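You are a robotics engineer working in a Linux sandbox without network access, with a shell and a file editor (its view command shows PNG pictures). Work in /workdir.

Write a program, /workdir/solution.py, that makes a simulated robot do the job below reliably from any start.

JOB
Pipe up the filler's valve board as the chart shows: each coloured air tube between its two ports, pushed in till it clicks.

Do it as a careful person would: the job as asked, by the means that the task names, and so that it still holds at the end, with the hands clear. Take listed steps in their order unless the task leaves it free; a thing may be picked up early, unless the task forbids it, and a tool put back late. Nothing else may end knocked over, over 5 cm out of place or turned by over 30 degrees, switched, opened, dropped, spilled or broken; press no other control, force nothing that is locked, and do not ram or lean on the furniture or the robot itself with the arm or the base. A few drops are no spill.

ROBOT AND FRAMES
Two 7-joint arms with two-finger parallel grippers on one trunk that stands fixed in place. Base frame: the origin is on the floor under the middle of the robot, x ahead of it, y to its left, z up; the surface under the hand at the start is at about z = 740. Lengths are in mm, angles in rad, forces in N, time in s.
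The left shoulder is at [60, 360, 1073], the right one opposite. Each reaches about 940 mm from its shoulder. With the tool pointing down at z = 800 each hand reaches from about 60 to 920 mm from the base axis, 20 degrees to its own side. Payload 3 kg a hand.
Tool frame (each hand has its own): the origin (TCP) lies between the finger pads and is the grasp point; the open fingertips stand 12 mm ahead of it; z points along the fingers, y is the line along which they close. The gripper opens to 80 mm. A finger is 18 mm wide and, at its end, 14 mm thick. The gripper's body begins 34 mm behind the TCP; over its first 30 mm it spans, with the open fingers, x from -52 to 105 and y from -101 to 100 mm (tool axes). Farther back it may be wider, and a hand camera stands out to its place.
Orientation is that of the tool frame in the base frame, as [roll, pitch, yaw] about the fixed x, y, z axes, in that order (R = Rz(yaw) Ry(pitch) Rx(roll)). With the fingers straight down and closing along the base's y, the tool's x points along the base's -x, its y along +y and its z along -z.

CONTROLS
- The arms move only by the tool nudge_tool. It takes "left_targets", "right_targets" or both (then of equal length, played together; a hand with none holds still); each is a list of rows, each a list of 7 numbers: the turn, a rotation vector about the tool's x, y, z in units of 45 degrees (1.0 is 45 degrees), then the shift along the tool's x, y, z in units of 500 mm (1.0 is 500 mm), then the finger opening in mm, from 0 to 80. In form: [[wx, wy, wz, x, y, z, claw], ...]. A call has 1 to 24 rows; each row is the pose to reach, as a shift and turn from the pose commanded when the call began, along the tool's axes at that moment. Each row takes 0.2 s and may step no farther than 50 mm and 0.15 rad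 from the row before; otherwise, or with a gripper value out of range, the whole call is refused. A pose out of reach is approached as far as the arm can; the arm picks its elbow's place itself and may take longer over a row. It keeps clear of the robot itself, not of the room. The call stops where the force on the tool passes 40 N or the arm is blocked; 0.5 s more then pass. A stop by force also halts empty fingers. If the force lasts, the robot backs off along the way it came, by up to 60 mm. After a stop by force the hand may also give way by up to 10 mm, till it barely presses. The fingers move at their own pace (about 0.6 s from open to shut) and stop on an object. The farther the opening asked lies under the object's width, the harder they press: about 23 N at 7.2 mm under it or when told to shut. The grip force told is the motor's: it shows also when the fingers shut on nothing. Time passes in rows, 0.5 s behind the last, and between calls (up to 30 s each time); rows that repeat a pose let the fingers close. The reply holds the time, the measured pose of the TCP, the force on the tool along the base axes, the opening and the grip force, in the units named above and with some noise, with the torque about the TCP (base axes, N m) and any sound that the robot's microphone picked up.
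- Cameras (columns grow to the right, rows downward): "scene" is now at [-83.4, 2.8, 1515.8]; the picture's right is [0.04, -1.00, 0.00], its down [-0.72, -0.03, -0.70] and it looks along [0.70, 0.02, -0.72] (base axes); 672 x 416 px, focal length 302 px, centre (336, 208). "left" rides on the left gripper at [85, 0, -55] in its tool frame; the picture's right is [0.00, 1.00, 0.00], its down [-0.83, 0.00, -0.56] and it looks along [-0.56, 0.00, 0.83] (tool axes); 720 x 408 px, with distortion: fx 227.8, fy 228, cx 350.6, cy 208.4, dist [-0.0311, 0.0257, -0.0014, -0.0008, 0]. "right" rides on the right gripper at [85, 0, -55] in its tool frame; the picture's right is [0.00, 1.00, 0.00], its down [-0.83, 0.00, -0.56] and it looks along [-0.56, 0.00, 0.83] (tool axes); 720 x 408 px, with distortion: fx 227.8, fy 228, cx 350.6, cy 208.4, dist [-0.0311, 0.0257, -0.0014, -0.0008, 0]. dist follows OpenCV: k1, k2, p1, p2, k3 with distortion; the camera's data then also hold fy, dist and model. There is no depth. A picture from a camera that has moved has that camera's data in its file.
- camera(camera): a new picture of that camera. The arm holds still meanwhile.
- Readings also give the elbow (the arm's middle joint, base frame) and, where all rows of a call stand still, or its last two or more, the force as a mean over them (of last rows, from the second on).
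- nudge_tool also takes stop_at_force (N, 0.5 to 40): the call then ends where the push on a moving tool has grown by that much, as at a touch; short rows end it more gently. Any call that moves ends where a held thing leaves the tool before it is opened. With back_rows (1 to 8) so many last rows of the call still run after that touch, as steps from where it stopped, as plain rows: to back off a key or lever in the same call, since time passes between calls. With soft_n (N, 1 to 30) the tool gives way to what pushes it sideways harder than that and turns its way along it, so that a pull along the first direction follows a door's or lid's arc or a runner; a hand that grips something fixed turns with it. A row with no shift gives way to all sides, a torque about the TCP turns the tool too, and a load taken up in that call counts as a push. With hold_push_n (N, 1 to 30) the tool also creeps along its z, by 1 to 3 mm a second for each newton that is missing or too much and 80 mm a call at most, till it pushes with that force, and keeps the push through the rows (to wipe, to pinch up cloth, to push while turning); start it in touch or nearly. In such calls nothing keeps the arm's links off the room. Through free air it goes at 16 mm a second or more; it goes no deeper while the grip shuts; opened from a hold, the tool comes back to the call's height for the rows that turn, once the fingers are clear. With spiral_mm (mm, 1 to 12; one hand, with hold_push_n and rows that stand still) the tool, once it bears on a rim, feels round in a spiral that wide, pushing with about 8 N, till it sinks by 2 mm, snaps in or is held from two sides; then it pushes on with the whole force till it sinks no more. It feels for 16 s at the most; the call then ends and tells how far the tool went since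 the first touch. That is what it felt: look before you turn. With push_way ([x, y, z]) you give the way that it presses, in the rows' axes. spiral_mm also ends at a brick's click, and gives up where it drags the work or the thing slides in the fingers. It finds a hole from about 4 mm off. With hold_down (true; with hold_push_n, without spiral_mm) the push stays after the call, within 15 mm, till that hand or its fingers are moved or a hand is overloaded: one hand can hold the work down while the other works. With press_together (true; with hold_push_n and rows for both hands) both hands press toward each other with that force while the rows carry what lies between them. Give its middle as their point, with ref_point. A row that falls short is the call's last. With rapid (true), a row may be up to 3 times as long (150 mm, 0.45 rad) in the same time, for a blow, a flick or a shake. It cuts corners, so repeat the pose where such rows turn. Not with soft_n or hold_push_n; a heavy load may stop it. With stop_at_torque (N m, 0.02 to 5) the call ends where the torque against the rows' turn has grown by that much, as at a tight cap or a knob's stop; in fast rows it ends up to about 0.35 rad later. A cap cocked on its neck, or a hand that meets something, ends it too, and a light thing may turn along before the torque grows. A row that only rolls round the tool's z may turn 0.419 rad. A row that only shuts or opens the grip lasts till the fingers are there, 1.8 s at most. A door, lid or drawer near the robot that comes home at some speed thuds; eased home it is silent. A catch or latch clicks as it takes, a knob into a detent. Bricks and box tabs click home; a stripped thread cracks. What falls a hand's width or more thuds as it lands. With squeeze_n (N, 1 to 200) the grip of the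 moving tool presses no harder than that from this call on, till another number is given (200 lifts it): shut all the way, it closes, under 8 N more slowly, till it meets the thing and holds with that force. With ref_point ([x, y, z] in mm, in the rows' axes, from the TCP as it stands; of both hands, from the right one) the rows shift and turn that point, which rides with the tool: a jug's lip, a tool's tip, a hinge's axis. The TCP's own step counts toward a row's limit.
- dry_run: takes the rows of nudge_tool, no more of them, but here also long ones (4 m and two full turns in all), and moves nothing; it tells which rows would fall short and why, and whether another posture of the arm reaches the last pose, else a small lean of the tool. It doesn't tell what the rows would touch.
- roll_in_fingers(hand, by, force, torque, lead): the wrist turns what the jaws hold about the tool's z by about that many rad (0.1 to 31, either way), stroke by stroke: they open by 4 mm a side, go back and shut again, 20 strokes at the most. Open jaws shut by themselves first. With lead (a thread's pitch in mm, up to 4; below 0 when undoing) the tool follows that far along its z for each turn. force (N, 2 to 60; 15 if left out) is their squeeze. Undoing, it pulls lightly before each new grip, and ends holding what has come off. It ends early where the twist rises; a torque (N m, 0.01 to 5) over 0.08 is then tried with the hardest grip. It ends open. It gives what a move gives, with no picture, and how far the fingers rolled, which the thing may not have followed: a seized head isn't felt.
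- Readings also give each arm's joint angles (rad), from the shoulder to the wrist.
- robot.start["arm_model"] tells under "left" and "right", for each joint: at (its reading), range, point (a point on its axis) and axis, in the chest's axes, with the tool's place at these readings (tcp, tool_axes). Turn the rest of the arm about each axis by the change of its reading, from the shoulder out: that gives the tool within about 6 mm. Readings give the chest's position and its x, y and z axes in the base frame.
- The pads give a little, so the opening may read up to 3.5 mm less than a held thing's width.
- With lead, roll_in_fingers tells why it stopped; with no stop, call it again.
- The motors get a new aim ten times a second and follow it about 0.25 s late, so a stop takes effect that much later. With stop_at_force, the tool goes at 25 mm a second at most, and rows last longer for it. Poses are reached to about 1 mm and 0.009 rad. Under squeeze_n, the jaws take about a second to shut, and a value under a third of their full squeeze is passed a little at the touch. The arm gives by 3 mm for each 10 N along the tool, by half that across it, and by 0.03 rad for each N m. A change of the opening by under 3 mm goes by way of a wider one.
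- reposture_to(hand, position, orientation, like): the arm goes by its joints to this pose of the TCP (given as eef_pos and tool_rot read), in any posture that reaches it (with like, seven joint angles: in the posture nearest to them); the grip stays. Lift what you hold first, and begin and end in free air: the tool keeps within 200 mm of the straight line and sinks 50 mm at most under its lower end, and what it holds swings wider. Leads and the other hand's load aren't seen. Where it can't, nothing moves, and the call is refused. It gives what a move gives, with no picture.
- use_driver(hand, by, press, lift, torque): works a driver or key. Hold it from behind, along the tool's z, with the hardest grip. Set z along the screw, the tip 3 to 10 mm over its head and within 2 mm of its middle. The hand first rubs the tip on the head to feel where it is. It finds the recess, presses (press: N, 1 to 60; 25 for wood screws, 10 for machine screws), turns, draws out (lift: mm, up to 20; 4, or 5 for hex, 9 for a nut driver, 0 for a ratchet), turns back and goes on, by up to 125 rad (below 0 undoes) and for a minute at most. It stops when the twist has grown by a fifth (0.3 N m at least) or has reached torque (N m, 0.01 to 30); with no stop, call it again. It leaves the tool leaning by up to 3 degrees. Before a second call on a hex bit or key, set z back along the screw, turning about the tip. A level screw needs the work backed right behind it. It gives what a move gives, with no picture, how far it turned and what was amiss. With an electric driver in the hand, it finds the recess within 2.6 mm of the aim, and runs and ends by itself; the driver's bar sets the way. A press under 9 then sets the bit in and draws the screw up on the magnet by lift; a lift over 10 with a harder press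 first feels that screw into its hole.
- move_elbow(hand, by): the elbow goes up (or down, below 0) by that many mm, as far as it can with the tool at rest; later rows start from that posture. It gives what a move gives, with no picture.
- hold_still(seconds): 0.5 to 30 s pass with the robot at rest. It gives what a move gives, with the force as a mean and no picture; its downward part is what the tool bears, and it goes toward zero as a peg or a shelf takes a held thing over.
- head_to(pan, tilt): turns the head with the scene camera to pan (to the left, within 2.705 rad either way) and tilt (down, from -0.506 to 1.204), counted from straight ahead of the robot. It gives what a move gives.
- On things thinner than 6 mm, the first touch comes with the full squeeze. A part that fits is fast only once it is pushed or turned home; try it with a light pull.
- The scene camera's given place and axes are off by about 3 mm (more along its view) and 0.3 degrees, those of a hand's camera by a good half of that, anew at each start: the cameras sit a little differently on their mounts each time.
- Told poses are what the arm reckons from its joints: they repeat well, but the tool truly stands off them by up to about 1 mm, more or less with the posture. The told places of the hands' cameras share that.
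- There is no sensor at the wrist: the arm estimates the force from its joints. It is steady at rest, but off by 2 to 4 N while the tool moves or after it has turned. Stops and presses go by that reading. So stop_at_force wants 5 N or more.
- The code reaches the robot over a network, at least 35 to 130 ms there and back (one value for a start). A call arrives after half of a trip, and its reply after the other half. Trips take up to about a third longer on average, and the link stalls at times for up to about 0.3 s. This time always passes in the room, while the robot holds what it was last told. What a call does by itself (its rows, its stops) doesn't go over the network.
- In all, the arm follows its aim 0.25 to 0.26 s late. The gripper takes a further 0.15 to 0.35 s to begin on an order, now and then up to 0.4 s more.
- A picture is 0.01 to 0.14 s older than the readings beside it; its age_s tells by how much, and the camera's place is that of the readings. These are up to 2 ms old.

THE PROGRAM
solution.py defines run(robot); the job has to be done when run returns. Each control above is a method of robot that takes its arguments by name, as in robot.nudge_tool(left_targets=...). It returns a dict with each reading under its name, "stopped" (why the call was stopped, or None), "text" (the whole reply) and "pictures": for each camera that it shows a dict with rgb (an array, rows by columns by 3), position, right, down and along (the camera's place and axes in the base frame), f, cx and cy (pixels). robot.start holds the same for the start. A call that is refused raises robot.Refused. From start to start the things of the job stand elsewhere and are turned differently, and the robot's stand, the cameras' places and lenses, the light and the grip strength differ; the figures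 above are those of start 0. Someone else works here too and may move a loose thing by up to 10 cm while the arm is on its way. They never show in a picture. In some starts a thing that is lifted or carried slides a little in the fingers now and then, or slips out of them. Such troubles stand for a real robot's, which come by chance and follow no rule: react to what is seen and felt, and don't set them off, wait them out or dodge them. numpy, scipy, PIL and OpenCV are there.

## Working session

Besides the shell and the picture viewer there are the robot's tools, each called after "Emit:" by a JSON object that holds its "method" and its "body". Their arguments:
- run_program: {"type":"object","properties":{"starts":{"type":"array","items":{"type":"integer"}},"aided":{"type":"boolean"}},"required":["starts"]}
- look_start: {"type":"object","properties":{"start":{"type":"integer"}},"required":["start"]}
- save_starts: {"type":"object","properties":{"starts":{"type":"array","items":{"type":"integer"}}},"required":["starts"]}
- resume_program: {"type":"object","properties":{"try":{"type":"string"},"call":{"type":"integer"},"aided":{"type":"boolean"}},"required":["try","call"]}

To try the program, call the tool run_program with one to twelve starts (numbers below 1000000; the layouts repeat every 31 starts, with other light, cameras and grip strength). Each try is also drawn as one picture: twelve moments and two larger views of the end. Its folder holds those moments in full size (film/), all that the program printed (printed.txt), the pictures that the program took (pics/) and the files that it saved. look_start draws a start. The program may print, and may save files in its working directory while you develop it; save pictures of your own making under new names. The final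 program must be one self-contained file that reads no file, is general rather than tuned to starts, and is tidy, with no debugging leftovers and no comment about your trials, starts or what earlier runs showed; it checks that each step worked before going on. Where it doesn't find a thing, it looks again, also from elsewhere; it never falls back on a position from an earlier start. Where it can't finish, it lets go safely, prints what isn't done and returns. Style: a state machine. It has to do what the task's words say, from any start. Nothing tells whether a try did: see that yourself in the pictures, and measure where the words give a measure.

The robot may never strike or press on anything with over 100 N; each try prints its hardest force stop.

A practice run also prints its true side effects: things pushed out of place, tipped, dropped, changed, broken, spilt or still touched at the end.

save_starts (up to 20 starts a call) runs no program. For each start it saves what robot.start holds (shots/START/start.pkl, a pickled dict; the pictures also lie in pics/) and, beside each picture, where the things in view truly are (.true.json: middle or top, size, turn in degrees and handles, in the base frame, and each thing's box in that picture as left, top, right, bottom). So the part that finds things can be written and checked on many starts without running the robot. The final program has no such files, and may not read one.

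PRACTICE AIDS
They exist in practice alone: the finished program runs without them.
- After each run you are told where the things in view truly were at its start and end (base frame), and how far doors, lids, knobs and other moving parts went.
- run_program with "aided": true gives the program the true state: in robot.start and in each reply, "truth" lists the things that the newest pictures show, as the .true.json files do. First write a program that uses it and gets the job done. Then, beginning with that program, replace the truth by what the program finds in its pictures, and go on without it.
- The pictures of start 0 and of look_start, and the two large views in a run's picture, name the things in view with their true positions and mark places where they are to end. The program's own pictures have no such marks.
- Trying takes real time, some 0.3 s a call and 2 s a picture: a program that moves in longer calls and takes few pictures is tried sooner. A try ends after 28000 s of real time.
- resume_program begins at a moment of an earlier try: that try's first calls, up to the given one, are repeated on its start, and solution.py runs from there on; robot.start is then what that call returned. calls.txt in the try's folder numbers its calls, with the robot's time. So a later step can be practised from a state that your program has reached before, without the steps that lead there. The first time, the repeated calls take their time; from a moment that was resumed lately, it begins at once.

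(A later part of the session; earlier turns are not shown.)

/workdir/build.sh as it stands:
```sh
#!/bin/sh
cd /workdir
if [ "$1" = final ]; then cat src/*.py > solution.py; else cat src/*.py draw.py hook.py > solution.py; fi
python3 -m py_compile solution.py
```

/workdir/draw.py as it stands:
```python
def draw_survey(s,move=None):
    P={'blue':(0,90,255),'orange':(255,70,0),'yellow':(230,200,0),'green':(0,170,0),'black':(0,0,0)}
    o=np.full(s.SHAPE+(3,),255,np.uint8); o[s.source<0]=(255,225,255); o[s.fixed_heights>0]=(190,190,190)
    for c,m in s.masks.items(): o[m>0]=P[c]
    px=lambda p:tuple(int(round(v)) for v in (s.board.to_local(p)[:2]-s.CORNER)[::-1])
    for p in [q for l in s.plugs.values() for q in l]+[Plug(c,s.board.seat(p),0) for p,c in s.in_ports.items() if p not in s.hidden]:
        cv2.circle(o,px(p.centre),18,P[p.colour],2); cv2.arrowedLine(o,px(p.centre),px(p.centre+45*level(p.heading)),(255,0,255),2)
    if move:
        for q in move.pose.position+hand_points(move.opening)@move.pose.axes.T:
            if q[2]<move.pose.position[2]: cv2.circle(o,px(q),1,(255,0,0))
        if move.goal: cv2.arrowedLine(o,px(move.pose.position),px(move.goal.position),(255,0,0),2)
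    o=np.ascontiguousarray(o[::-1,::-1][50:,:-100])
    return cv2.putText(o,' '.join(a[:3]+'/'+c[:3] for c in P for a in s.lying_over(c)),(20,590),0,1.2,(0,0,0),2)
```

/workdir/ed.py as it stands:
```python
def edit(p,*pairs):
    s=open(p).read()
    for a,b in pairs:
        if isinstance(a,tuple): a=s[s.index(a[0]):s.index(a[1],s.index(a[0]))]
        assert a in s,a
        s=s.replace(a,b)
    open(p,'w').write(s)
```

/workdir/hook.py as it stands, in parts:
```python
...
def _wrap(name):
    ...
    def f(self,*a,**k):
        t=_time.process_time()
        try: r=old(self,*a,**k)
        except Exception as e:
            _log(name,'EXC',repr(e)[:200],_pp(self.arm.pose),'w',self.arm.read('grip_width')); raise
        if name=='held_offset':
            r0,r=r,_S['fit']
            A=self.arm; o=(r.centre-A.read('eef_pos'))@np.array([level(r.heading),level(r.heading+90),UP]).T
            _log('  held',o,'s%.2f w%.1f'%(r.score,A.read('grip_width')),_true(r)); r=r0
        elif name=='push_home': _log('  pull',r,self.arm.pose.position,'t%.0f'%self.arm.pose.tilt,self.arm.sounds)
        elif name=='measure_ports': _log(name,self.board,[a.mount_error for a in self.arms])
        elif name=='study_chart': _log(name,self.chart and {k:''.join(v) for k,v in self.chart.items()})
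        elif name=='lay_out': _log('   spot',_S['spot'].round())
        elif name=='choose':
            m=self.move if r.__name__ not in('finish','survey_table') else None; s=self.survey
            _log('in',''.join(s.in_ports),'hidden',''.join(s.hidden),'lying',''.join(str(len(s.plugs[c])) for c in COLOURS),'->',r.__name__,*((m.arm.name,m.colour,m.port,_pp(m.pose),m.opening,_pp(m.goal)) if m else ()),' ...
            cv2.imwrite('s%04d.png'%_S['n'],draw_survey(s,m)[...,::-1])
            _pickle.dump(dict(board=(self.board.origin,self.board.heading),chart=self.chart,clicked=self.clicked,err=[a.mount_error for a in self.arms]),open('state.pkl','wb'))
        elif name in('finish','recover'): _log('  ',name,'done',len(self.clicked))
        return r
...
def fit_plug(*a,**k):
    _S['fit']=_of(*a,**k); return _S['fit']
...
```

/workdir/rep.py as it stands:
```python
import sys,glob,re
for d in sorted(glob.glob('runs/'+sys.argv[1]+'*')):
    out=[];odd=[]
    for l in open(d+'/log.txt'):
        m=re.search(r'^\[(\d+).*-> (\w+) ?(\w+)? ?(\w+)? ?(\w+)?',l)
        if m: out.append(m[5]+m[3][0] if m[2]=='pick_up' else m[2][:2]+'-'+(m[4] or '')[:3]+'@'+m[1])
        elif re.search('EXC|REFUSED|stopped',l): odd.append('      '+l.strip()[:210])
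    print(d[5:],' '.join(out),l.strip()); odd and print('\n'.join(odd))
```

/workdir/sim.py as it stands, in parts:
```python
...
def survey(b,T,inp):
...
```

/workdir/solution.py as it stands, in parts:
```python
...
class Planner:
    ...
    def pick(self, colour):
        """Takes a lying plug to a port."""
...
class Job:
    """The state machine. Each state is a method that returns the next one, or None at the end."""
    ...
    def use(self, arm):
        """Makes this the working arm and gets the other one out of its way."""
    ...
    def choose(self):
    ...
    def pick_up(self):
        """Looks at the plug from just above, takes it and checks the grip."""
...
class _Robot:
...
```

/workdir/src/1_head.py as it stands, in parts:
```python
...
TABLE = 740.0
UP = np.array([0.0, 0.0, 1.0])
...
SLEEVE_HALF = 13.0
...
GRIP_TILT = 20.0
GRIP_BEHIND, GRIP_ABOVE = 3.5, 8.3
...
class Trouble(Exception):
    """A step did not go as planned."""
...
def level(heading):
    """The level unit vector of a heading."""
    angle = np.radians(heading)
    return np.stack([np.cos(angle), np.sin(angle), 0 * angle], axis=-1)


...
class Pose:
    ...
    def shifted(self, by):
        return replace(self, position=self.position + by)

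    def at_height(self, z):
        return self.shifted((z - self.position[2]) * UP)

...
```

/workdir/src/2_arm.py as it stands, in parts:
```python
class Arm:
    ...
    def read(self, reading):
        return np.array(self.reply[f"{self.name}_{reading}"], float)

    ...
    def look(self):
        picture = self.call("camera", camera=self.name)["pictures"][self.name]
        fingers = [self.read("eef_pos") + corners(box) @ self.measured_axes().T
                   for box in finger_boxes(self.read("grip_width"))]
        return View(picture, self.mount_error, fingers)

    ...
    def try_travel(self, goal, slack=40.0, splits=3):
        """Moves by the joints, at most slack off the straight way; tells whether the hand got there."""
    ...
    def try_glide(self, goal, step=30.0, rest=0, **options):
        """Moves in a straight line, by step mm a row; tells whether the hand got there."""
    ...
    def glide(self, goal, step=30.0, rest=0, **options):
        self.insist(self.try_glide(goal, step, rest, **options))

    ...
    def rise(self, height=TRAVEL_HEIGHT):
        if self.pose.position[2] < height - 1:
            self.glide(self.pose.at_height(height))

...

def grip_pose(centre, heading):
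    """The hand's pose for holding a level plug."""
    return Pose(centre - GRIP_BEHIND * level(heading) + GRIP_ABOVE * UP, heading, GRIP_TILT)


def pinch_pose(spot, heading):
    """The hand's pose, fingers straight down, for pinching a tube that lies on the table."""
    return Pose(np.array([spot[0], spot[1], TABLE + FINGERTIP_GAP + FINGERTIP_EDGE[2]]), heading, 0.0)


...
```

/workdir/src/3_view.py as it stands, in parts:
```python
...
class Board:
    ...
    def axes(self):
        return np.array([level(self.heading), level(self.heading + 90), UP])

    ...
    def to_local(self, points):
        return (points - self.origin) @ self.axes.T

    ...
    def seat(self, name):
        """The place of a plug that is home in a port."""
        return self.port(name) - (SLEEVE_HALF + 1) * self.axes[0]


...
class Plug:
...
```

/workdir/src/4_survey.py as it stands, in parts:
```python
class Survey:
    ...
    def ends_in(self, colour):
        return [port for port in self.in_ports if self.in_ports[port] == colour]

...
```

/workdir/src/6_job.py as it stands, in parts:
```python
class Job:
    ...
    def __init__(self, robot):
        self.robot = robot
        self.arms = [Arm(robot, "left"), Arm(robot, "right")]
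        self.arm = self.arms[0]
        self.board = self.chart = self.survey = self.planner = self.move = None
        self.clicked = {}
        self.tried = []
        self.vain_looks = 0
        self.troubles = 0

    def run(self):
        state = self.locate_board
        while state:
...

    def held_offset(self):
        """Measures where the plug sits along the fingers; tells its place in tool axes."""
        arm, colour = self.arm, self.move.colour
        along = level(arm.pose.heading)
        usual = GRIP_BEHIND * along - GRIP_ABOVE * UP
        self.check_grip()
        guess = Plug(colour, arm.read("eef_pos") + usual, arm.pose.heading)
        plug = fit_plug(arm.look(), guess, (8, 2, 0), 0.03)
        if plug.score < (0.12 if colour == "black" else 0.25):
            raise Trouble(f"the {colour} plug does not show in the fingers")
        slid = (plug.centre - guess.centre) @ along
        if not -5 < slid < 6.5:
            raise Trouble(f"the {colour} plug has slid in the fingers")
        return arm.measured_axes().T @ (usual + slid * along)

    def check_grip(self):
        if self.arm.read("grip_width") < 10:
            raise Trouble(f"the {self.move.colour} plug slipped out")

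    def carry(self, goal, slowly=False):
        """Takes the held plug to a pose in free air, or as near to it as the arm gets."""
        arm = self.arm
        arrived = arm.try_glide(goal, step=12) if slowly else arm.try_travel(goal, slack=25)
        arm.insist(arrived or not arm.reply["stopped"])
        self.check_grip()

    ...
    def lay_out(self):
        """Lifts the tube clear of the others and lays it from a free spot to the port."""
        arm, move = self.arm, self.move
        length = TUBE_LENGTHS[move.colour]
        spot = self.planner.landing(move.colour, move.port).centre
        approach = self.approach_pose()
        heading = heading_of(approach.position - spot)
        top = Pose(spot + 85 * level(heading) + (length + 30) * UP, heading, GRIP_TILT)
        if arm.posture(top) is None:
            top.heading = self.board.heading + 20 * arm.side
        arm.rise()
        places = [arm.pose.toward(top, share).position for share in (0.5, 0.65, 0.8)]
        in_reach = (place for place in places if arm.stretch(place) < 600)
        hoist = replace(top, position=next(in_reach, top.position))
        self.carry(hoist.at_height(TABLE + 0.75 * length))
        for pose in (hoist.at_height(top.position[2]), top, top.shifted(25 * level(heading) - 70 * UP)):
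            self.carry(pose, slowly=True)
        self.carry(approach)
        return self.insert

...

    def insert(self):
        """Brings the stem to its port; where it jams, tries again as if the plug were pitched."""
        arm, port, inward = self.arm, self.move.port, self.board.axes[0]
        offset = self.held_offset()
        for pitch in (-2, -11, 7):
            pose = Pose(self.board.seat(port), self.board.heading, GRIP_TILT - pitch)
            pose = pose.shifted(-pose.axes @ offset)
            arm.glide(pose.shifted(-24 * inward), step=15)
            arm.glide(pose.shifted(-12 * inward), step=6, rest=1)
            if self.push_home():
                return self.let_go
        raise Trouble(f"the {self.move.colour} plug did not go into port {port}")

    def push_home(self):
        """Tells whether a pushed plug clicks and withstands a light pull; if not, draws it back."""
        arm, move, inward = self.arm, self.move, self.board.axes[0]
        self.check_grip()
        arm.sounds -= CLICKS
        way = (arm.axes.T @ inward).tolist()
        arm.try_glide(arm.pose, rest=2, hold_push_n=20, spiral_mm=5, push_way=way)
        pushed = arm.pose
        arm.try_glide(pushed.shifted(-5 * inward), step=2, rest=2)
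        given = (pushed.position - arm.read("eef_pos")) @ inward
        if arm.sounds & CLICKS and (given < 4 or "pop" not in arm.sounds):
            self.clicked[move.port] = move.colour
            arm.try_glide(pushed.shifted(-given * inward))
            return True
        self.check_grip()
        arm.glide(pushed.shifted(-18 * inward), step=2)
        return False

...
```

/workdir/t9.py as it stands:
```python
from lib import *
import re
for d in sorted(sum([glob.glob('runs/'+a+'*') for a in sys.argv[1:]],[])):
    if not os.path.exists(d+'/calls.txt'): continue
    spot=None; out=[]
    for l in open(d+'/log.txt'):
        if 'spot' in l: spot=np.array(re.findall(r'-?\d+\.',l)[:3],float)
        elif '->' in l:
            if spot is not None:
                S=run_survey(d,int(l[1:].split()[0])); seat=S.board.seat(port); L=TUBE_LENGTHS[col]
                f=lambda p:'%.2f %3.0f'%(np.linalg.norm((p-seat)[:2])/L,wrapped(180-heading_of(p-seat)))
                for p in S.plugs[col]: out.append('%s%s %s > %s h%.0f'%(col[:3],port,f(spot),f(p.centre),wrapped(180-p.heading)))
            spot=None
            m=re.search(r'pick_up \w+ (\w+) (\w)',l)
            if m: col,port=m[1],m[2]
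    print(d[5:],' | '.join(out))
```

View /workdir/v/a.png

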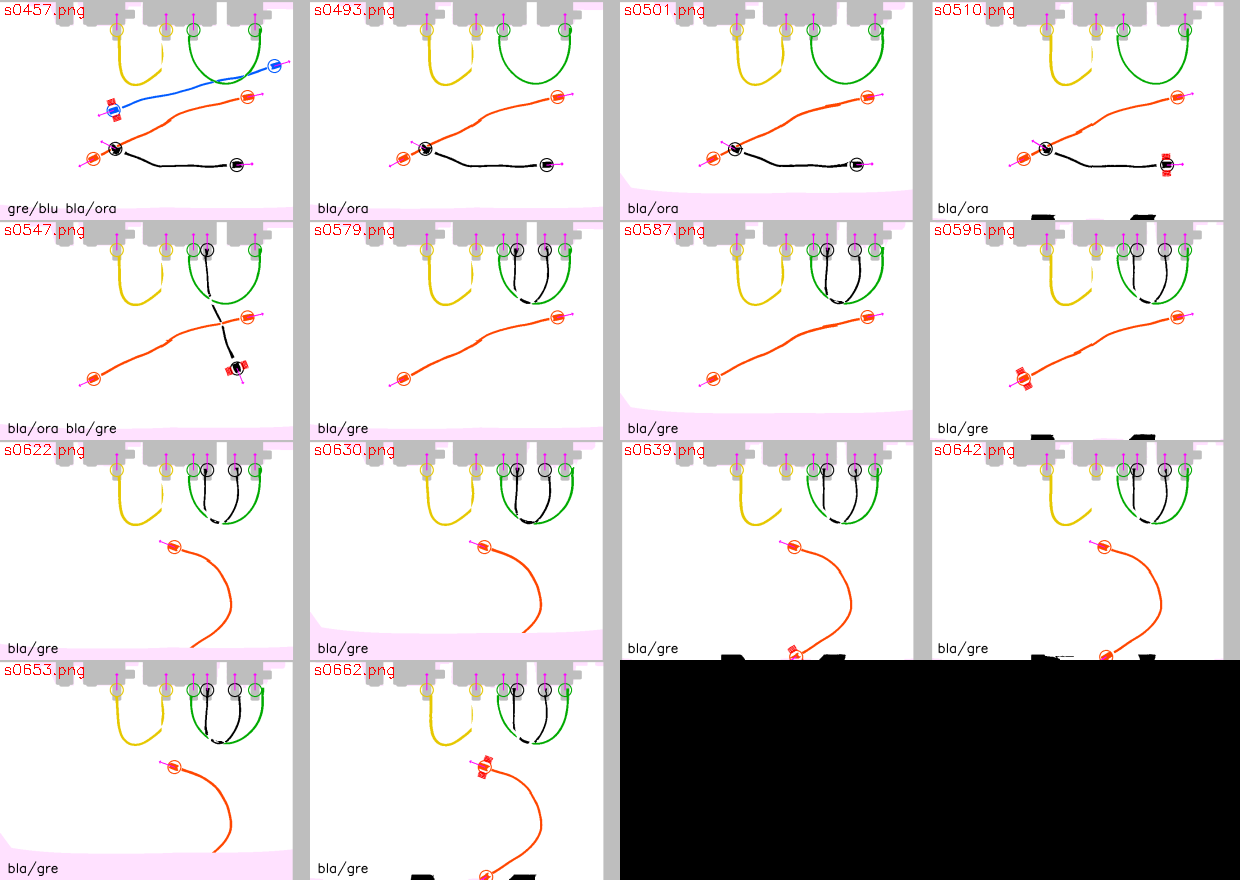

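```bash
cd /workdir && cat > t15.py <<'E'
import glob,re,numpy as np
R=[]
for f in sorted(glob.glob('runs/01[0-7]*/log.txt')):
    L=open(f).read().split('\n')
    for i,l in enumerate(L):
        if 'pick_up' in l and '->' in l: mv=' '.join(l.split('->')[1].split()[1:4]); first=len(l.split(' in ')[1].split(' ')[0])%2==0
        if 'held [' in l and 'tilt' in l:
            v=list(map(float,re.findall(r'-?\d+\.?\d*',l.split('held')[1])))
            res=''
            for k in L[i+1:]:
                if '->' in k: break
                if 'pull' in k: res+='T' if 'True' in k else 'f'
            R.append((v[8],v[0],v[0]-v[5],v[2]-v[7],v[4],res,mv,first,f.split('/')[1],l[1:].split()[0]))
for r in sorted(R):
    if abs(r[0]-90)>5: print('tilt %3.0f meas %4.1f true x %4.1f z %5.1f w%.1f'%r[:5],*r[5:])
a=np.array([r[:5] for r in R if abs(r[0]-90)<=2]); print(len(a),a.mean(0),a.std(0))
import pickle; pickle.dump(R,open('/tmp/held.pkl','wb'))
E
python3 t15.py
```

```text
tilt  70 meas  1.8 true x  2.6 z  -7.0 w14.0 fff right black C False 011_start27 97
tilt  78 meas  2.2 true x  1.2 z  -8.6 w14.0 T right black C False 011_start13 180
tilt  79 meas -0.1 true x  3.1 z  -5.7 w14.3 fff right black 5 True 017_start119 420
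tilt  79 meas  1.5 true x  3.6 z  -5.5 w13.9 fT right black C True 015_start59 412
tilt  80 meas  1.8 true x  5.2 z  -8.0 w13.8 fff left yellow B False 011_start27 346
tilt  80 meas  1.8 true x  6.6 z  -6.3 w13.8 fff right orange 3 False 015_start55 326
tilt  80 meas  2.2 true x  3.9 z  -6.6 w14.3 fT right black C False 015_start32 199
tilt  81 meas  1.1 true x  2.9 z  -9.1 w13.8 ffT left green 4 True 011_start27 229
tilt  81 meas  2.8 true x  3.9 z  -6.8 w13.6 fff right black C False 015_start59 164
tilt  81 meas  3.9 true x  3.1 z  -6.1 w14.0  right black C False 010_start31 377
tilt  82 meas  0.8 true x  2.6 z  -5.7 w13.7  right black 5 True 010_start56 584
tilt  82 meas  1.2 true x  1.9 z  -5.9 w14.0  right black C False 010_start60 141
tilt  82 meas  1.5 true x  2.9 z  -6.4 w13.9  right black 5 True 010_start56 542
tilt  82 meas  2.8 true x  3.3 z  -7.7 w13.9 T right black C False 012_start59 160
tilt  82 meas  3.8 true x  3.5 z  -8.9 w14.0 ffT left yellow B False 011_start13 93
tilt  82 meas  3.9 true x  2.5 z  -9.3 w14.0 T right green 4 True 011_start13 499
tilt  83 meas  2.4 true x  1.9 z  -6.6 w13.8 T right black C False 012_start62 182
tilt  84 meas  0.2 true x  0.7 z  -8.1 w13.8 T right black C False 012_start46 303
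tilt  84 meas  1.1 true x  3.6 z  -8.7 w13.8 T left orange A False 011_start27 498
tilt  84 meas  2.8 true x  4.2 z  -6.6 w14.2 T right orange 3 False 017_start112 443
tilt  84 meas  3.2 true x  3.0 z  -7.1 w13.9 T right black 5 True 017_start112 260
tilt  96 meas  2.2 true x  3.3 z  -7.8 w13.8  left yellow B True 010_start52 80
tilt  96 meas  2.4 true x  5.2 z  -8.4 w13.8 T right yellow 2 True 011_start27 314
tilt  96 meas  3.1 true x  4.7 z  -6.6 w13.6 ffT right orange 3 True 015_start59 626
tilt  97 meas  4.4 true x  2.3 z  -8.6 w13.9 T right black 5 True 017_start111 602
tilt  97 meas  5.5 true x  6.9 z  -6.2 w13.8 T right orange 3 False 011_start13 333
tilt  98 meas  2.2 true x  4.8 z  -7.6 w13.8 T right green D False 011_start13 559
tilt  98 meas  3.1 true x  6.6 z  -7.1 w14.0 T right yellow 2 True 011_start13 61
tilt  99 meas  5.8 true x  7.2 z  -7.3 w13.8 T left blue 1 True 011_start27 536
tilt 100 meas  5.5 true x  5.8 z  -7.7 w13.6 ffT left orange A False 012_start87 420
tilt 101 meas  4.8 true x  4.3 z  -7.5 w13.8 fT right black 5 True 011_start27 60
tilt 102 meas  5.9 true x  4.8 z  -8.0 w13.8 fT right black C False 011_start27 188
tilt 103 meas  4.6 true x  8.0 z  -6.3 w13.5 fT left orange 3 True 011_start27 460
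tilt 103 meas  6.2 true x  6.4 z  -6.8 w13.7 fT right blue 1 False 011_start13 456
tilt 103 meas  7.1 true x  3.9 z  -8.2 w13.7 T left blue R True 011_start13 424
tilt 104 meas  3.5 true x  8.3 z  -5.6 w13.8 fT left yellow B False 011_start27 417
tilt 104 meas  5.5 true x  4.3 z  -6.2 w13.8 fT right black 5 True 011_start13 141
tilt 105 meas  6.6 true x  6.3 z  -6.9 w13.8 fT right green D False 011_start27 274
tilt 107 meas  7.9 true x  5.4 z  -7.8 w13.7 T left orange A True 011_start13 241
201 [90.06965174  3.73482587  3.18557214 -8.01890547 13.83283582] [0.81352031 0.79631058 1.5212069  0.68606659 0.16334933]
```

```bash
cd /workdir && python3 - <<'E'
from ed import edit
edit('src/2_arm.py',(('def grip_pose(','def pinch_pose('),'''def grip_pose(centre, heading, slid=0.0, pitch=0.0):
    """The hand's pose for holding a plug level. One that lay nose down sits higher in the fingers."""
    raised = SLEEVE_HALF * np.sin(np.radians(max(-pitch, 0)))
    offset = [GRIP_BEHIND + slid + 0.8 * raised, 0, raised - GRIP_ABOVE]
    turn = Rotation.from_euler("ZY", [heading, pitch], degrees=True)
    return Pose(centre - turn.apply(offset), heading, GRIP_TILT - pitch)


'''))
edit('src/6_job.py',(('    def held_offset(self):','    def check_grip(self):'),'''    def measure_slide(self):
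        """How far ahead of its usual place the plug sits in the fingers."""
        arm, colour = self.arm, self.move.colour
        along = level(arm.pose.heading)
        usual = arm.read("eef_pos") + GRIP_BEHIND * along - GRIP_ABOVE * UP
        self.check_grip()
        plug = fit_plug(arm.look(), Plug(colour, usual, arm.pose.heading), (8, 2, 0), 0.03)
        if plug.score < (0.12 if colour == "black" else 0.25):
            raise Trouble(f"the {colour} plug does not show in the fingers")
        slid = (plug.centre - usual) @ along
        if abs(slid) > 6.5:
            raise Trouble(f"the {colour} plug has slid in the fingers")
        return slid

'''),
(('    def insert(self):','    def push_home(self):'),'''    def insert(self):
        """Brings the stem to its port; where it jams, tries again as if the plug were pitched."""
        arm, move, inward = self.arm, self.move, self.board.axes[0]
        slid = self.measure_slide()
        seems_nose_down = slid < -1.2
        for pitch in (-6, -14, 3) if seems_nose_down else (-2, -11, 7):
            pose = grip_pose(self.board.seat(move.port), self.board.heading, slid, pitch)
            arm.glide(pose.shifted(-24 * inward), step=15)
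            arm.glide(pose.shifted(-13 * inward), step=6, rest=1)
            if self.push_home():
                return self.let_go
        raise Trouble(f"the {move.colour} plug did not go into port {move.port}")

'''),
('''        arm = self.arm
        x, y, z = self.board.to_local(arm.pose.position)
        y = np.clip(y, self.survey.right_edge + 110, self.survey.left_edge - 110)
        if self.move.state == "pick_up" and not self.survey.ends_in(self.move.colour):
            arm.rise(TABLE + 70)
            arm.try_travel(self.board.pose(-100, y, 70, 0, GRIP_TILT + 10), slack=10)
        else:
            arm.rise(TABLE + 50)
''','''        arm, move, survey = self.arm, self.move, self.survey
        x, y, z = self.board.to_local(arm.pose.position)
        if move.state == "pick_up" and not survey.ends_in(move.colour):
            y = np.clip(y, survey.right_edge + 220, survey.left_edge - 350)
            arm.rise(TABLE + 70)
            if z > 250:
                arm.try_glide(self.board.pose(-260, y, z, 0, GRIP_TILT), step=12)
            arm.try_travel(self.board.pose(-100, y, 70, 0, GRIP_TILT + 10), slack=10)
        else:
            y = np.clip(y, survey.right_edge + 110, survey.left_edge - 110)
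            arm.rise(TABLE + 50)
'''))
edit('hook.py',("'held_offset'","'measure_slide'"))
E
./build.sh; python3 t9.py 015 016 | cut -c1-230
```

```text
015_start32 bla5 0.99 -20 > 0.99 -14 h-25 | gre4 0.98 -28 > 0.98 -26 h-38 | ora3 0.97  30 > 0.96  34 h51 | yel2 0.98 -28 > 0.96 -31 h-48 | blu1 0.96  35 > 0.97  29 h42
015_start38 gre4 0.99 -15 > 0.99 -20 h-31 | yelB 1.00   3 > 1.00   7 h16 | bla5 1.00  -5 > 1.00  -4 h-7 | oraA 0.97 -33 > 0.98 -27 h-38 | blu1 0.96  35 > 0.88  61 h90
015_start51 gre4 0.99 -15 > 0.98 -18 h-30 | yelB 1.00  -8 > 1.00   1 h4 | oraA 0.91 -53 > 0.92 -50 h-79 | bla5 0.99 -15 > 0.99 -18 h-31 | blu1 0.96  35 > 0.88  62 h91
015_start53 yel2 1.00   5 > 1.00  -8 h-9 | gre4 0.99 -15 > 0.99 -16 h-24 | bla5 0.99 -15 > 1.01 -15 h-28 | oraA 0.96 -33 > 0.98 -27 h-38 | bluR 0.96 -35 > 0.97 -30 h-44
015_start55 bla5 1.00   2 > 1.00   6 h9 | gre4 0.99 -15 > 0.98 -17 h-22 | oraA 0.97 -30 > 0.94 -41 h-59 | blu1 0.96  35 > 0.96  35 h51 | yel2 0.99  15 > 0.98  19 h30
015_start59 bla5 1.00  -5 > 1.00  -9 h-15 | gre4 0.99 -15 > 1.00  -6 h-8 | yel2 0.99  15 > 0.98  21 h31 | blu1 0.96  35 > 0.96  32 h46 | ora3 0.96  35 > 0.96  31 h44
016_start101 bla5 0.99 -15 > 1.00 -13 h-18 | gre4 0.99 -15 > 0.99 -12 h-19 | blu1 0.96  35 > 0.96  33 h48 | yel2 0.99  15 > 0.95  28 h42 | ora3 0.96  35 > 0.96  33 h47
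016_start103 yelB 1.00   3 > 1.00   7 h14 | bla5 0.99 -12 > 1.00 -11 h-19 | gre4 0.99 -15 > 0.99 -15 h-23 | ora3 0.96  35 > 0.92  45 h71 | blu1 0.96  35 > 0.95  38 h54
016_start105 bla5 0.99 -15 > 1.00 -11 h-18 | gre4 0.99 -15 > 0.99  10 h15 | yel2 0.99  15 > 0.98  16 h23 | ora3 0.96  35 > 0.94  38 h56 | blu1 0.96  35 > 0.94  44 h62
016_start107 bla5 1.00 -10 > 1.01  -9 h-13 | gre4 0.99 -15 > 0.93 -43 h-70 | yel2 0.99  15 > 0.98  15 h23 | ora3 0.96  35 > 0.95  39 h60 | blu1 0.96  35 > 0.92  36 h70
016_start95 yelB 0.99 -15 > 0.92 -44 h-72 | bla5 0.99 -15 > 0.99 -16 h-28 | gre4 0.99 -15 > 1.00  -2 h-6 | blu1 0.96  35 > 0.96  33 h47 | ora3 0.96  35 > 0.98  26 h38
016_start97 gre4 0.99 -15 > 0.98 -17 h-29 | bla5 0.99 -15 > 0.99 -13 h-23 | yel2 0.99  15 > 0.97  28 h42 | ora3 0.97  32 > 0.96  35 h51 | blu1 0.96  35 > 0.95  39 h56
016_start99 yel2 0.99  15 > 0.98  22 h31 | gre4 1.00   7 > 1.00   2 h2 | oraA 0.97 -30 > 0.85  32 h80 | bla5 1.00  -5 > 1.00  -8 h-14 | blu1 0.96  35 > 0.84  64 h102
```

```bash
cd /workdir && python3 - <<'E'
from ed import edit
edit('src/6_job.py',('''        for pose in (hoist.at_height(top.position[2]), top, top.shifted(25 * level(heading) - 70 * UP)):
            self.carry(pose, slowly=True)
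''','''        self.carry(hoist.at_height(top.position[2]), slowly=True)
        for ahead, down in ((0, 0), (25, 75), (115, 110)):
            self.carry(top.shifted(ahead * level(heading) - down * UP), slowly=True)
'''))
E
./build.sh
```

```text
(no output)
```

Emit:
{"method": "run_program", "body": {"starts": [124,130,142,147,150,153,154]}}

```text
start 124: the program ran to its end; ended at 828 s after 519 calls; force stops 0; side effects: none; picture: runs/018_start124/film.png
truly, at the start (base frame, mm): blue air tube middle [469.0, -11.0, 743.0]; blue plug middle [482.0, 220.0, 747.0], turned 176.0 degrees; blue plug middle [457.0, -241.0, 747.0], turned -2.0 degrees; orange air tube middle [583.0, 18.0, 743.0]; orange plug middle [569.0, 248.0, 747.0], turned 4.0 degrees; orange plug middle [597.0, -212.0, 747.0], turned -175.0 degrees; yellow air tube middle [646.0, 96.0, 744.0]; yellow plug middle [678.0, 284.0, 747.0], turned 168.0 degrees; yellow plug middle [640.0, -93.0, 747.0], turned 6.0 degrees; green air tube middle [699.0, -44.0, 744.0]; green plug middle [685.0, 156.0, 747.0], turned 9.0 degrees; green plug middle [694.0, -244.0, 747.0], turned 177.0 degrees; black air tube middle [727.0, 121.0, 744.0]; black plug middle [735.0, 292.0, 748.0], turned 168.0 degrees; black plug middle [723.0, -50.0, 748.0], turned 153.0 degrees; piston middle [681.0, -340.0, 802.0], turned -90.0 degrees
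truly, at the end (base frame, mm): blue air tube middle [638.0, 201.0, 758.0]; blue plug middle [745.0, 81.0, 778.0], turned -113.0 degrees; blue plug middle [744.0, 325.0, 777.0], turned 140.0 degrees; orange air tube middle [638.0, 123.0, 757.0]; orange plug middle [745.0, 5.0, 777.0], turned -70.0 degrees; orange plug middle [744.0, 250.0, 778.0], turned 117.0 degrees; yellow air tube middle [649.0, 109.0, 761.0]; yellow plug middle [744.0, 180.0, 777.0], turned -93.0 degrees; yellow plug middle [744.0, 43.0, 778.0], turned -88.0 degrees; green air tube middle [646.0, -119.0, 760.0]; green plug middle [745.0, -33.0, 778.0], turned 90.0 degrees; green plug middle [744.0, -203.0, 778.0], turned 91.0 degrees; black air tube middle [657.0, -111.0, 762.0]; black plug middle [745.0, -147.0, 777.0], turned -94.0 degrees; black plug middle [745.0, -71.0, 778.0], turned -89.0 degrees; check valve middle [547.0, -460.0, 763.0], turned 90.0 degrees
All ten plugs clicked home.

start 130: the program ran to its end; ended at 818 s after 488 calls; force stops 0; side effects: none; picture: runs/018_start130/film.png
truly, at the start (base frame, mm): blue air tube middle [496.0, 21.0, 743.0]; blue plug middle [512.0, 252.0, 747.0], turned 176.0 degrees; blue plug middle [482.0, -209.0, 747.0], turned -3.0 degrees; orange air tube middle [565.0, 45.0, 743.0]; orange plug middle [571.0, 276.0, 747.0], turned -1.0 degrees; orange plug middle [557.0, -185.0, 747.0], turned 178.0 degrees; yellow air tube middle [637.0, 72.0, 744.0]; yellow plug middle [692.0, 254.0, 747.0], turned 140.0 degrees; yellow plug middle [587.0, -112.0, 747.0], turned 156.0 degrees; green air tube middle [639.0, 22.0, 745.0]; green plug middle [624.0, 222.0, 747.0], turned -177.0 degrees; green plug middle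 [645.0, -178.0, 747.0], turned -2.0 degrees; black air tube middle [706.0, -113.0, 744.0]; black plug middle [701.0, 57.0, 747.0], turned -179.0 degrees; black plug middle [713.0, -284.0, 747.0], turned 3.0 degrees; cylinder middle [613.0, -390.0, 781.0], turned 90.0 degrees
truly, at the end (base frame, mm): blue air tube middle [638.0, 150.0, 759.0]; blue plug middle [745.0, 31.0, 778.0], turned 51.0 degrees; blue plug middle [744.0, 275.0, 778.0], turned 97.0 degrees; orange air tube middle [638.0, 77.0, 756.0]; orange plug middle [745.0, 200.0, 778.0], turned 27.0 degrees; orange plug middle [744.0, -45.0, 777.0], turned -125.0 degrees; yellow air tube middle [648.0, 66.0, 764.0]; yellow plug middle [745.0, 130.0, 778.0], turned -90.0 degrees; yellow plug middle [745.0, -7.0, 778.0], turned -91.0 degrees; green air tube middle [646.0, -165.0, 758.0]; green plug middle [745.0, -253.0, 778.0], turned 85.0 degrees; green plug middle [744.0, -83.0, 778.0], turned 104.0 degrees; black air tube middle [653.0, -161.0, 768.0]; black plug middle [745.0, -197.0, 778.0], turned 90.0 degrees; black plug middle [745.0, -121.0, 777.0], turned 87.0 degrees; check valve middle [547.0, -450.0, 763.0], turned 90.0 degrees
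All ten plugs clicked home.

start 142: the program ran to its end; ended at 830 s after 512 calls; force stops 0; side effects: none; picture: runs/018_start142/film.png
truly, at the start (base frame, mm): blue air tube middle [489.0, -7.0, 743.0]; blue plug middle [523.0, 221.0, 747.0], turned 171.0 degrees; blue plug middle [457.0, -236.0, 747.0], turned -8.0 degrees; orange air tube middle [556.0, 71.0, 743.0]; orange plug middle [622.0, 292.0, 747.0], turned -14.0 degrees; orange plug middle [497.0, -151.0, 747.0], turned 169.0 degrees; yellow air tube middle [592.0, 94.0, 745.0]; yellow plug middle [532.0, 272.0, 747.0], turned -151.0 degrees; yellow plug middle [602.0, -94.0, 747.0], turned -6.0 degrees; green air tube middle [740.0, -148.0, 744.0]; green plug middle [713.0, 51.0, 747.0], turned -173.0 degrees; green plug middle [768.0, -347.0, 747.0], turned 9.0 degrees; black air tube middle [691.0, -77.0, 744.0]; black plug middle [670.0, 92.0, 747.0], turned -173.0 degrees; black plug middle [714.0, -246.0, 747.0], turned 8.0 degrees; cylinder middle [613.0, -390.0, 781.0], turned 90.0 degrees
truly, at the end (base frame, mm): blue air tube middle [638.0, 152.0, 760.0]; blue plug middle [744.0, 31.0, 778.0], turned -56.0 degrees; blue plug middle [744.0, 275.0, 778.0], turned 88.0 degrees; orange air tube middle [638.0, 77.0, 757.0]; orange plug middle [744.0, 200.0, 778.0], turned 38.0 degrees; orange plug middle [745.0, -45.0, 778.0], turned -95.0 degrees; yellow air tube middle [646.0, 60.0, 764.0]; yellow plug middle [744.0, 130.0, 778.0], turned -90.0 degrees; yellow plug middle [744.0, -7.0, 778.0], turned -89.0 degrees; green air tube middle [645.0, -166.0, 759.0]; green plug middle [744.0, -83.0, 778.0], turned 53.0 degrees; green plug middle [744.0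, -253.0, 778.0], turned -82.0 degrees; black air tube middle [654.0, -160.0, 769.0]; black plug middle [744.0, -197.0, 778.0], turned -91.0 degrees; black plug middle [744.0, -120.0, 778.0], turned -90.0 degrees; check valve middle [547.0, -450.0, 763.0], turned 90.0 degrees
All ten plugs clicked home.

start 147: the program ran to its end; ended at 784 s after 469 calls; force stops 0; side effects: none; picture: runs/018_start147/film.png
truly, at the start (base frame, mm): blue air tube middle [586.0, -84.0, 743.0]; blue plug middle [533.0, 141.0, 747.0], turned -167.0 degrees; blue plug middle [645.0, -307.0, 747.0], turned 18.0 degrees; orange air tube middle [516.0, -5.0, 743.0]; orange plug middle [475.0, 222.0, 747.0], turned 11.0 degrees; orange plug middle [556.0, -232.0, 747.0], turned -170.0 degrees; yellow air tube middle [665.0, 64.0, 745.0]; yellow plug middle [716.0, 248.0, 747.0], turned -19.0 degrees; yellow plug middle [631.0, -123.0, 747.0], turned 175.0 degrees; green air tube middle [674.0, -68.0, 744.0]; green plug middle [632.0, 129.0, 747.0], turned 13.0 degrees; green plug middle [712.0, -265.0, 747.0], turned -171.0 degrees; black air tube middle [680.0, -43.0, 745.0]; black plug middle [719.0, 124.0, 747.0], turned -14.0 degrees; black plug middle [634.0, -207.0, 747.0], turned 165.0 degrees; cylinder middle [613.0, -390.0, 781.0], turned 90.0 degrees
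truly, at the end (base frame, mm): blue air tube middle [638.0, 151.0, 759.0]; blue plug middle [745.0, 31.0, 778.0], turned 65.0 degrees; blue plug middle [745.0, 275.0, 778.0], turned 94.0 degrees; orange air tube middle [638.0, 77.0, 757.0]; orange plug middle [745.0, 200.0, 777.0], turned -63.0 degrees; orange plug middle [745.0, -45.0, 778.0], turned -94.0 degrees; yellow air tube middle [647.0, 65.0, 760.0]; yellow plug middle [744.0, 130.0, 778.0], turned -89.0 degrees; yellow plug middle [744.0, -7.0, 778.0], turned -91.0 degrees; green air tube middle [646.0, -168.0, 760.0]; green plug middle [744.0, -83.0, 777.0], turned 93.0 degrees; green plug middle [744.0, -253.0, 777.0], turned 88.0 degrees; black air tube middle [653.0, -161.0, 769.0]; black plug middle [744.0, -197.0, 778.0], turned 91.0 degrees; black plug middle [744.0, -121.0, 778.0], turned 88.0 degrees; check valve middle [547.0, -450.0, 763.0], turned 90.0 degrees
All ten plugs clicked home.

start 150: the program ran to its end; ended at 797 s after 490 calls; force stops 0; side effects: none; picture: runs/018_start150/film.png
truly, at the start (base frame, mm): blue air tube middle [539.0, 80.0, 743.0]; blue plug middle [568.0, 309.0, 747.0], turned 172.0 degrees; blue plug middle [512.0, -149.0, 747.0], turned -6.0 degrees; orange air tube middle [610.0, 16.0, 744.0]; orange plug middle [616.0, 247.0, 748.0], turned -173.0 degrees; orange plug middle [595.0, -214.0, 747.0], turned -8.0 degrees; yellow air tube middle [595.0, 136.0, 744.0]; yellow plug middle [657.0, 317.0, 747.0], turned -22.0 degrees; yellow plug middle [537.0, -45.0, 747.0], turned 161.0 degrees; green air tube middle [681.0, -119.0, 746.0]; green plug middle [745.0, 70.0, 748.0], turned 160.0 degrees; green plug middle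 [645.0, -315.0, 748.0], turned -8.0 degrees; black air tube middle [695.0, -41.0, 744.0]; black plug middle [678.0, 129.0, 747.0], turned -177.0 degrees; black plug middle [718.0, -210.0, 747.0], turned 7.0 degrees; cylinder middle [613.0, -390.0, 781.0], turned 90.0 degrees
truly, at the end (base frame, mm): blue air tube middle [638.0, 151.0, 759.0]; blue plug middle [745.0, 31.0, 778.0], turned 51.0 degrees; blue plug middle [744.0, 275.0, 777.0], turned 113.0 degrees; orange air tube middle [639.0, 77.0, 759.0]; orange plug middle [744.0, 200.0, 779.0], turned 91.0 degrees; orange plug middle [744.0, -45.0, 778.0], turned 91.0 degrees; yellow air tube middle [649.0, 64.0, 760.0]; yellow plug middle [744.0, 130.0, 778.0], turned 90.0 degrees; yellow plug middle [745.0, -7.0, 778.0], turned 91.0 degrees; green air tube middle [646.0, -166.0, 760.0]; green plug middle [744.0, -253.0, 779.0], turned 104.0 degrees; green plug middle [745.0, -83.0, 778.0], turned 103.0 degrees; black air tube middle [657.0, -155.0, 763.0]; black plug middle [745.0, -121.0, 778.0], turned 88.0 degrees; black plug middle [744.0, -197.0, 779.0], turned 75.0 degrees; check valve middle [547.0, -450.0, 763.0], turned 90.0 degrees
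All ten plugs clicked home.

start 153: the program ran to its end; ended at 714 s after 443 calls; force stops 0; side effects: none; picture: runs/018_start153/film.png
truly, at the start (base frame, mm): blue air tube middle [544.0, 57.0, 743.0]; blue plug middle [561.0, 287.0, 747.0], turned 175.0 degrees; blue plug middle [529.0, -174.0, 747.0], turned -3.0 degrees; orange air tube middle [625.0, 126.0, 743.0]; orange plug middle [663.0, 350.0, 747.0], turned 2.0 degrees; orange plug middle [550.0, -91.0, 747.0], turned 163.0 degrees; yellow air tube middle [584.0, 1.0, 746.0]; yellow plug middle [603.0, 190.0, 747.0], turned 171.0 degrees; yellow plug middle [598.0, -188.0, 747.0], turned 8.0 degrees; green air tube middle [735.0, 38.0, 744.0]; green plug middle [733.0, 239.0, 747.0], turned -180.0 degrees; green plug middle [738.0, -163.0, 747.0], turned 1.0 degrees; black air tube middle [661.0, -84.0, 744.0]; black plug middle [696.0, 83.0, 747.0], turned 168.0 degrees; black plug middle [627.0, -252.0, 747.0], turned -11.0 degrees; check valve middle [547.0, -390.0, 763.0], turned 90.0 degrees
truly, at the end (base frame, mm): blue air tube middle [638.0, 151.0, 759.0]; blue plug middle [745.0, 31.0, 778.0], turned -62.0 degrees; blue plug middle [744.0, 275.0, 778.0], turned 112.0 degrees; orange air tube middle [638.0, 77.0, 757.0]; orange plug middle [744.0, 200.0, 778.0], turned -82.0 degrees; orange plug middle [744.0, -45.0, 778.0], turned -111.0 degrees; yellow air tube middle [648.0, 69.0, 760.0]; yellow plug middle [744.0, 130.0, 777.0], turned -88.0 degrees; yellow plug middle [745.0, -7.0, 778.0], turned -91.0 degrees; green air tube middle [648.0, -159.0, 758.0]; green plug middle [745.0, -253.0, 778.0], turned 32.0 degrees; green plug middle [745.0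, -83.0, 778.0], turned -108.0 degrees; black air tube middle [654.0, -156.0, 764.0]; black plug middle [745.0, -197.0, 778.0], turned 91.0 degrees; black plug middle [745.0, -121.0, 778.0], turned 92.0 degrees; check valve middle [547.0, -450.0, 763.0], turned 90.0 degrees
All ten plugs clicked home.

start 154: the program ran to its end; ended at 892 s after 539 calls; force stops 0; side effects: none; picture: runs/018_start154/film.png
truly, at the start (base frame, mm): blue air tube middle [525.0, 26.0, 745.0]; blue plug middle [532.0, 255.0, 747.0], turned 178.0 degrees; blue plug middle [565.0, -197.0, 747.0], turned 23.0 degrees; orange air tube middle [523.0, -130.0, 743.0]; orange plug middle [549.0, 99.0, 747.0], turned -4.0 degrees; orange plug middle [490.0, -359.0, 747.0], turned 174.0 degrees; yellow air tube middle [677.0, 51.0, 746.0]; yellow plug middle [623.0, 233.0, 747.0], turned -166.0 degrees; yellow plug middle [746.0, -127.0, 749.0], turned 10.0 degrees; green air tube middle [731.0, -166.0, 745.0]; green plug middle [752.0, 33.0, 748.0], turned 173.0 degrees; green plug middle [738.0, -366.0, 747.0], turned 7.0 degrees; black air tube middle [719.0, -40.0, 744.0]; black plug middle [698.0, 129.0, 747.0], turned -178.0 degrees; black plug middle [757.0, -206.0, 747.0], turned 15.0 degrees; cylinder middle [613.0, -440.0, 781.0], turned 90.0 degrees
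truly, at the end (base frame, mm): blue air tube middle [638.0, 104.0, 758.0]; blue plug middle [744.0, 225.0, 778.0], turned -79.0 degrees; blue plug middle [745.0, -19.0, 778.0], turned -92.0 degrees; orange air tube middle [638.0, 29.0, 760.0]; orange plug middle [745.0, 150.0, 778.0], turned -1.0 degrees; orange plug middle [744.0, -95.0, 778.0], turned -89.0 degrees; yellow air tube middle [653.0, 16.0, 760.0]; yellow plug middle [744.0, 80.0, 778.0], turned 80.0 degrees; yellow plug middle [744.0, -57.0, 779.0], turned 70.0 degrees; green air tube middle [645.0, -219.0, 763.0]; green plug middle [745.0, -303.0, 778.0], turned -93.0 degrees; green plug middle [744.0, -133.0, 777.0], turned -69.0 degrees; black air tube middle [653.0, -213.0, 771.0]; black plug middle [744.0, -171.0, 778.0], turned -94.0 degrees; black plug middle [744.0, -247.0, 778.0], turned -70.0 degrees; check valve middle [547.0, -440.0, 763.0], turned 90.0 degrees
All ten plugs clicked home.
```

```bash
cd /workdir && python3 rep.py 018 | cut -c1-230; python3 t9.py 018 | cut -c1-230
```

```text
018_start124 sh-yel@43 ra-gre@67 sh-gre@88 ra-bla@113 sh-bla@134 4l Dr 2l Bl 5r Cr 3l Al 1l Rl fi-0@517 [519 828]    finish done 10
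018_start130 sh-gre@43 ra-bla@67 sh-bla@87 sh-yel@111 Bl 2r 4r Dr Al 3r 1l Rl 5r Cr fi-0@486 [488 818]    finish done 10
018_start142 ra-bla@43 sh-yel@63 sh-bla@87 ra-gre@111 4r Dr Bl 2r Al sh-ora@311 3r 5r Cr 1l Rl fi-0@510 [512 830]    finish done 10
018_start147 sh-bla@43 sh-bla@67 sh-yel@91 4r Dr 2r Bl 5r Cr Al 3r 1l Rl fi-0@467 [469 784]    finish done 10
018_start150 sh-yel@43 sh-ora@67 ra-bla@91 sh-gre@111 5r Cr 4r Dr Al 3r 2r Bl 1l Rl fi-0@488 [490 797]    finish done 10
018_start153 sh-bla@43 ra-gre@67 4r Dr Bl 2r 5r Cr 3r Al 1l Rl fi-0@441 [443 714]    finish done 10
018_start154 ra-gre@44 sh-yel@65 ra-bla@89 sh-bla@109 Bl 2r sh-gre@203 Rl 1r Al 3r sh-bla@368 5r Cr 4r Dr fi-0@537 [539 892]    finish done 10
018_start124 gre4 0.99 -15 > 0.99 -14 h-19 | yel2 1.00  -8 > 0.99 -10 h-9 | bla5 0.95  40 > 0.96  36 h56 | ora3 0.96  35 > 0.96  32 h46 | blu1 0.96  35 > 0.95  36 h54
018_start130 yelB 1.00  -5 > 1.00  -0 h-1 | gre4 0.99 -20 > 0.99 -10 h-16 | oraA 0.95 -40 > 0.94 -40 h-64 | blu1 0.96  35 > 0.97  30 h46 | bla5 0.99 -15 > 1.00 -13 h-20
018_start142 gre4 0.99 -15 > 0.99 -14 h-25 | yelB 1.00   2 > 0.99  -5 h-6 | oraA 0.98 -23 > 0.88 -29 h-77 | bla5 1.00   5 > 1.00   5 h13 | blu1 0.96  35 > 0.96  32 h46
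018_start147 gre4 0.99 -15 > 0.99 -13 h-18 | yel2 0.99  17 > 0.99  15 h23 | bla5 0.99 -15 > 1.00 -13 h-20 | oraA 0.96 -35 > 0.97 -31 h-43 | blu1 0.96  35 > 0.96  32 h47
018_start150 bla5 0.99  17 > 1.00  12 h21 | gre4 0.99 -15 > 0.99 -12 h-20 | oraA 0.95 -38 > 0.95 -36 h-50 | yel2 0.99  15 > 0.99   8 h8 | blu1 0.96  35 > 0.97  29 h42
018_start153 gre4 1.00   7 > 0.99  12 h18 | yelB 0.99 -15 > 1.00  -6 h-6 | bla5 0.99 -15 > 0.99 -18 h-30 | ora3 0.96  35 > 0.96  35 h51 | blu1 0.96  35 > 0.97  28 h40
018_start154 yelB 1.00   5 > 0.99   3 h8 | bluR 0.93 -47 > 0.95 -46 h-54 | oraA 0.90 -55 > 0.69 -73 h-140 | bla5 0.99 -15 > 0.99 -12 h-19 | gre4 0.99 -15 > 0.99 -14 h-20
```

```bash
cd /workdir && cp -r src keep/v5 && cat > inject2.py <<'E'


# ---- fault injection (practice only) ----
def run(robot):
    R=_Robot(robot); J=Job(R); s=J.locate_board
    old=Job.carry; N=[0,0]
    def carry(self,goal,slowly=False):
        old(self,goal,slowly); N[0]+=1
        if N[0]==N[1]: raise Trouble('injected')
    Job.carry=carry
    for colour,k in (('blue',3),('blue',6),('blue',1),('orange',3),('orange',6)):
        while s!=J.choose: s=s()
        J.choose(); J.tried.clear()
        J.move=J.planner.pick(colour)
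        if not J.move: print('no pick',colour); continue
        J.use(J.move.arm); N[:]=0,k
        try:
            s=J.pick_up()
            if s==J.lay_out: s()
        except Trouble as e: print(colour,J.move.port,J.arm.name,k,e); s=J.recover
    while s!=J.choose: s=s()
    J.choose()
E
./build.sh && cat inject2.py >> solution.py
```

```text
(no output)
```

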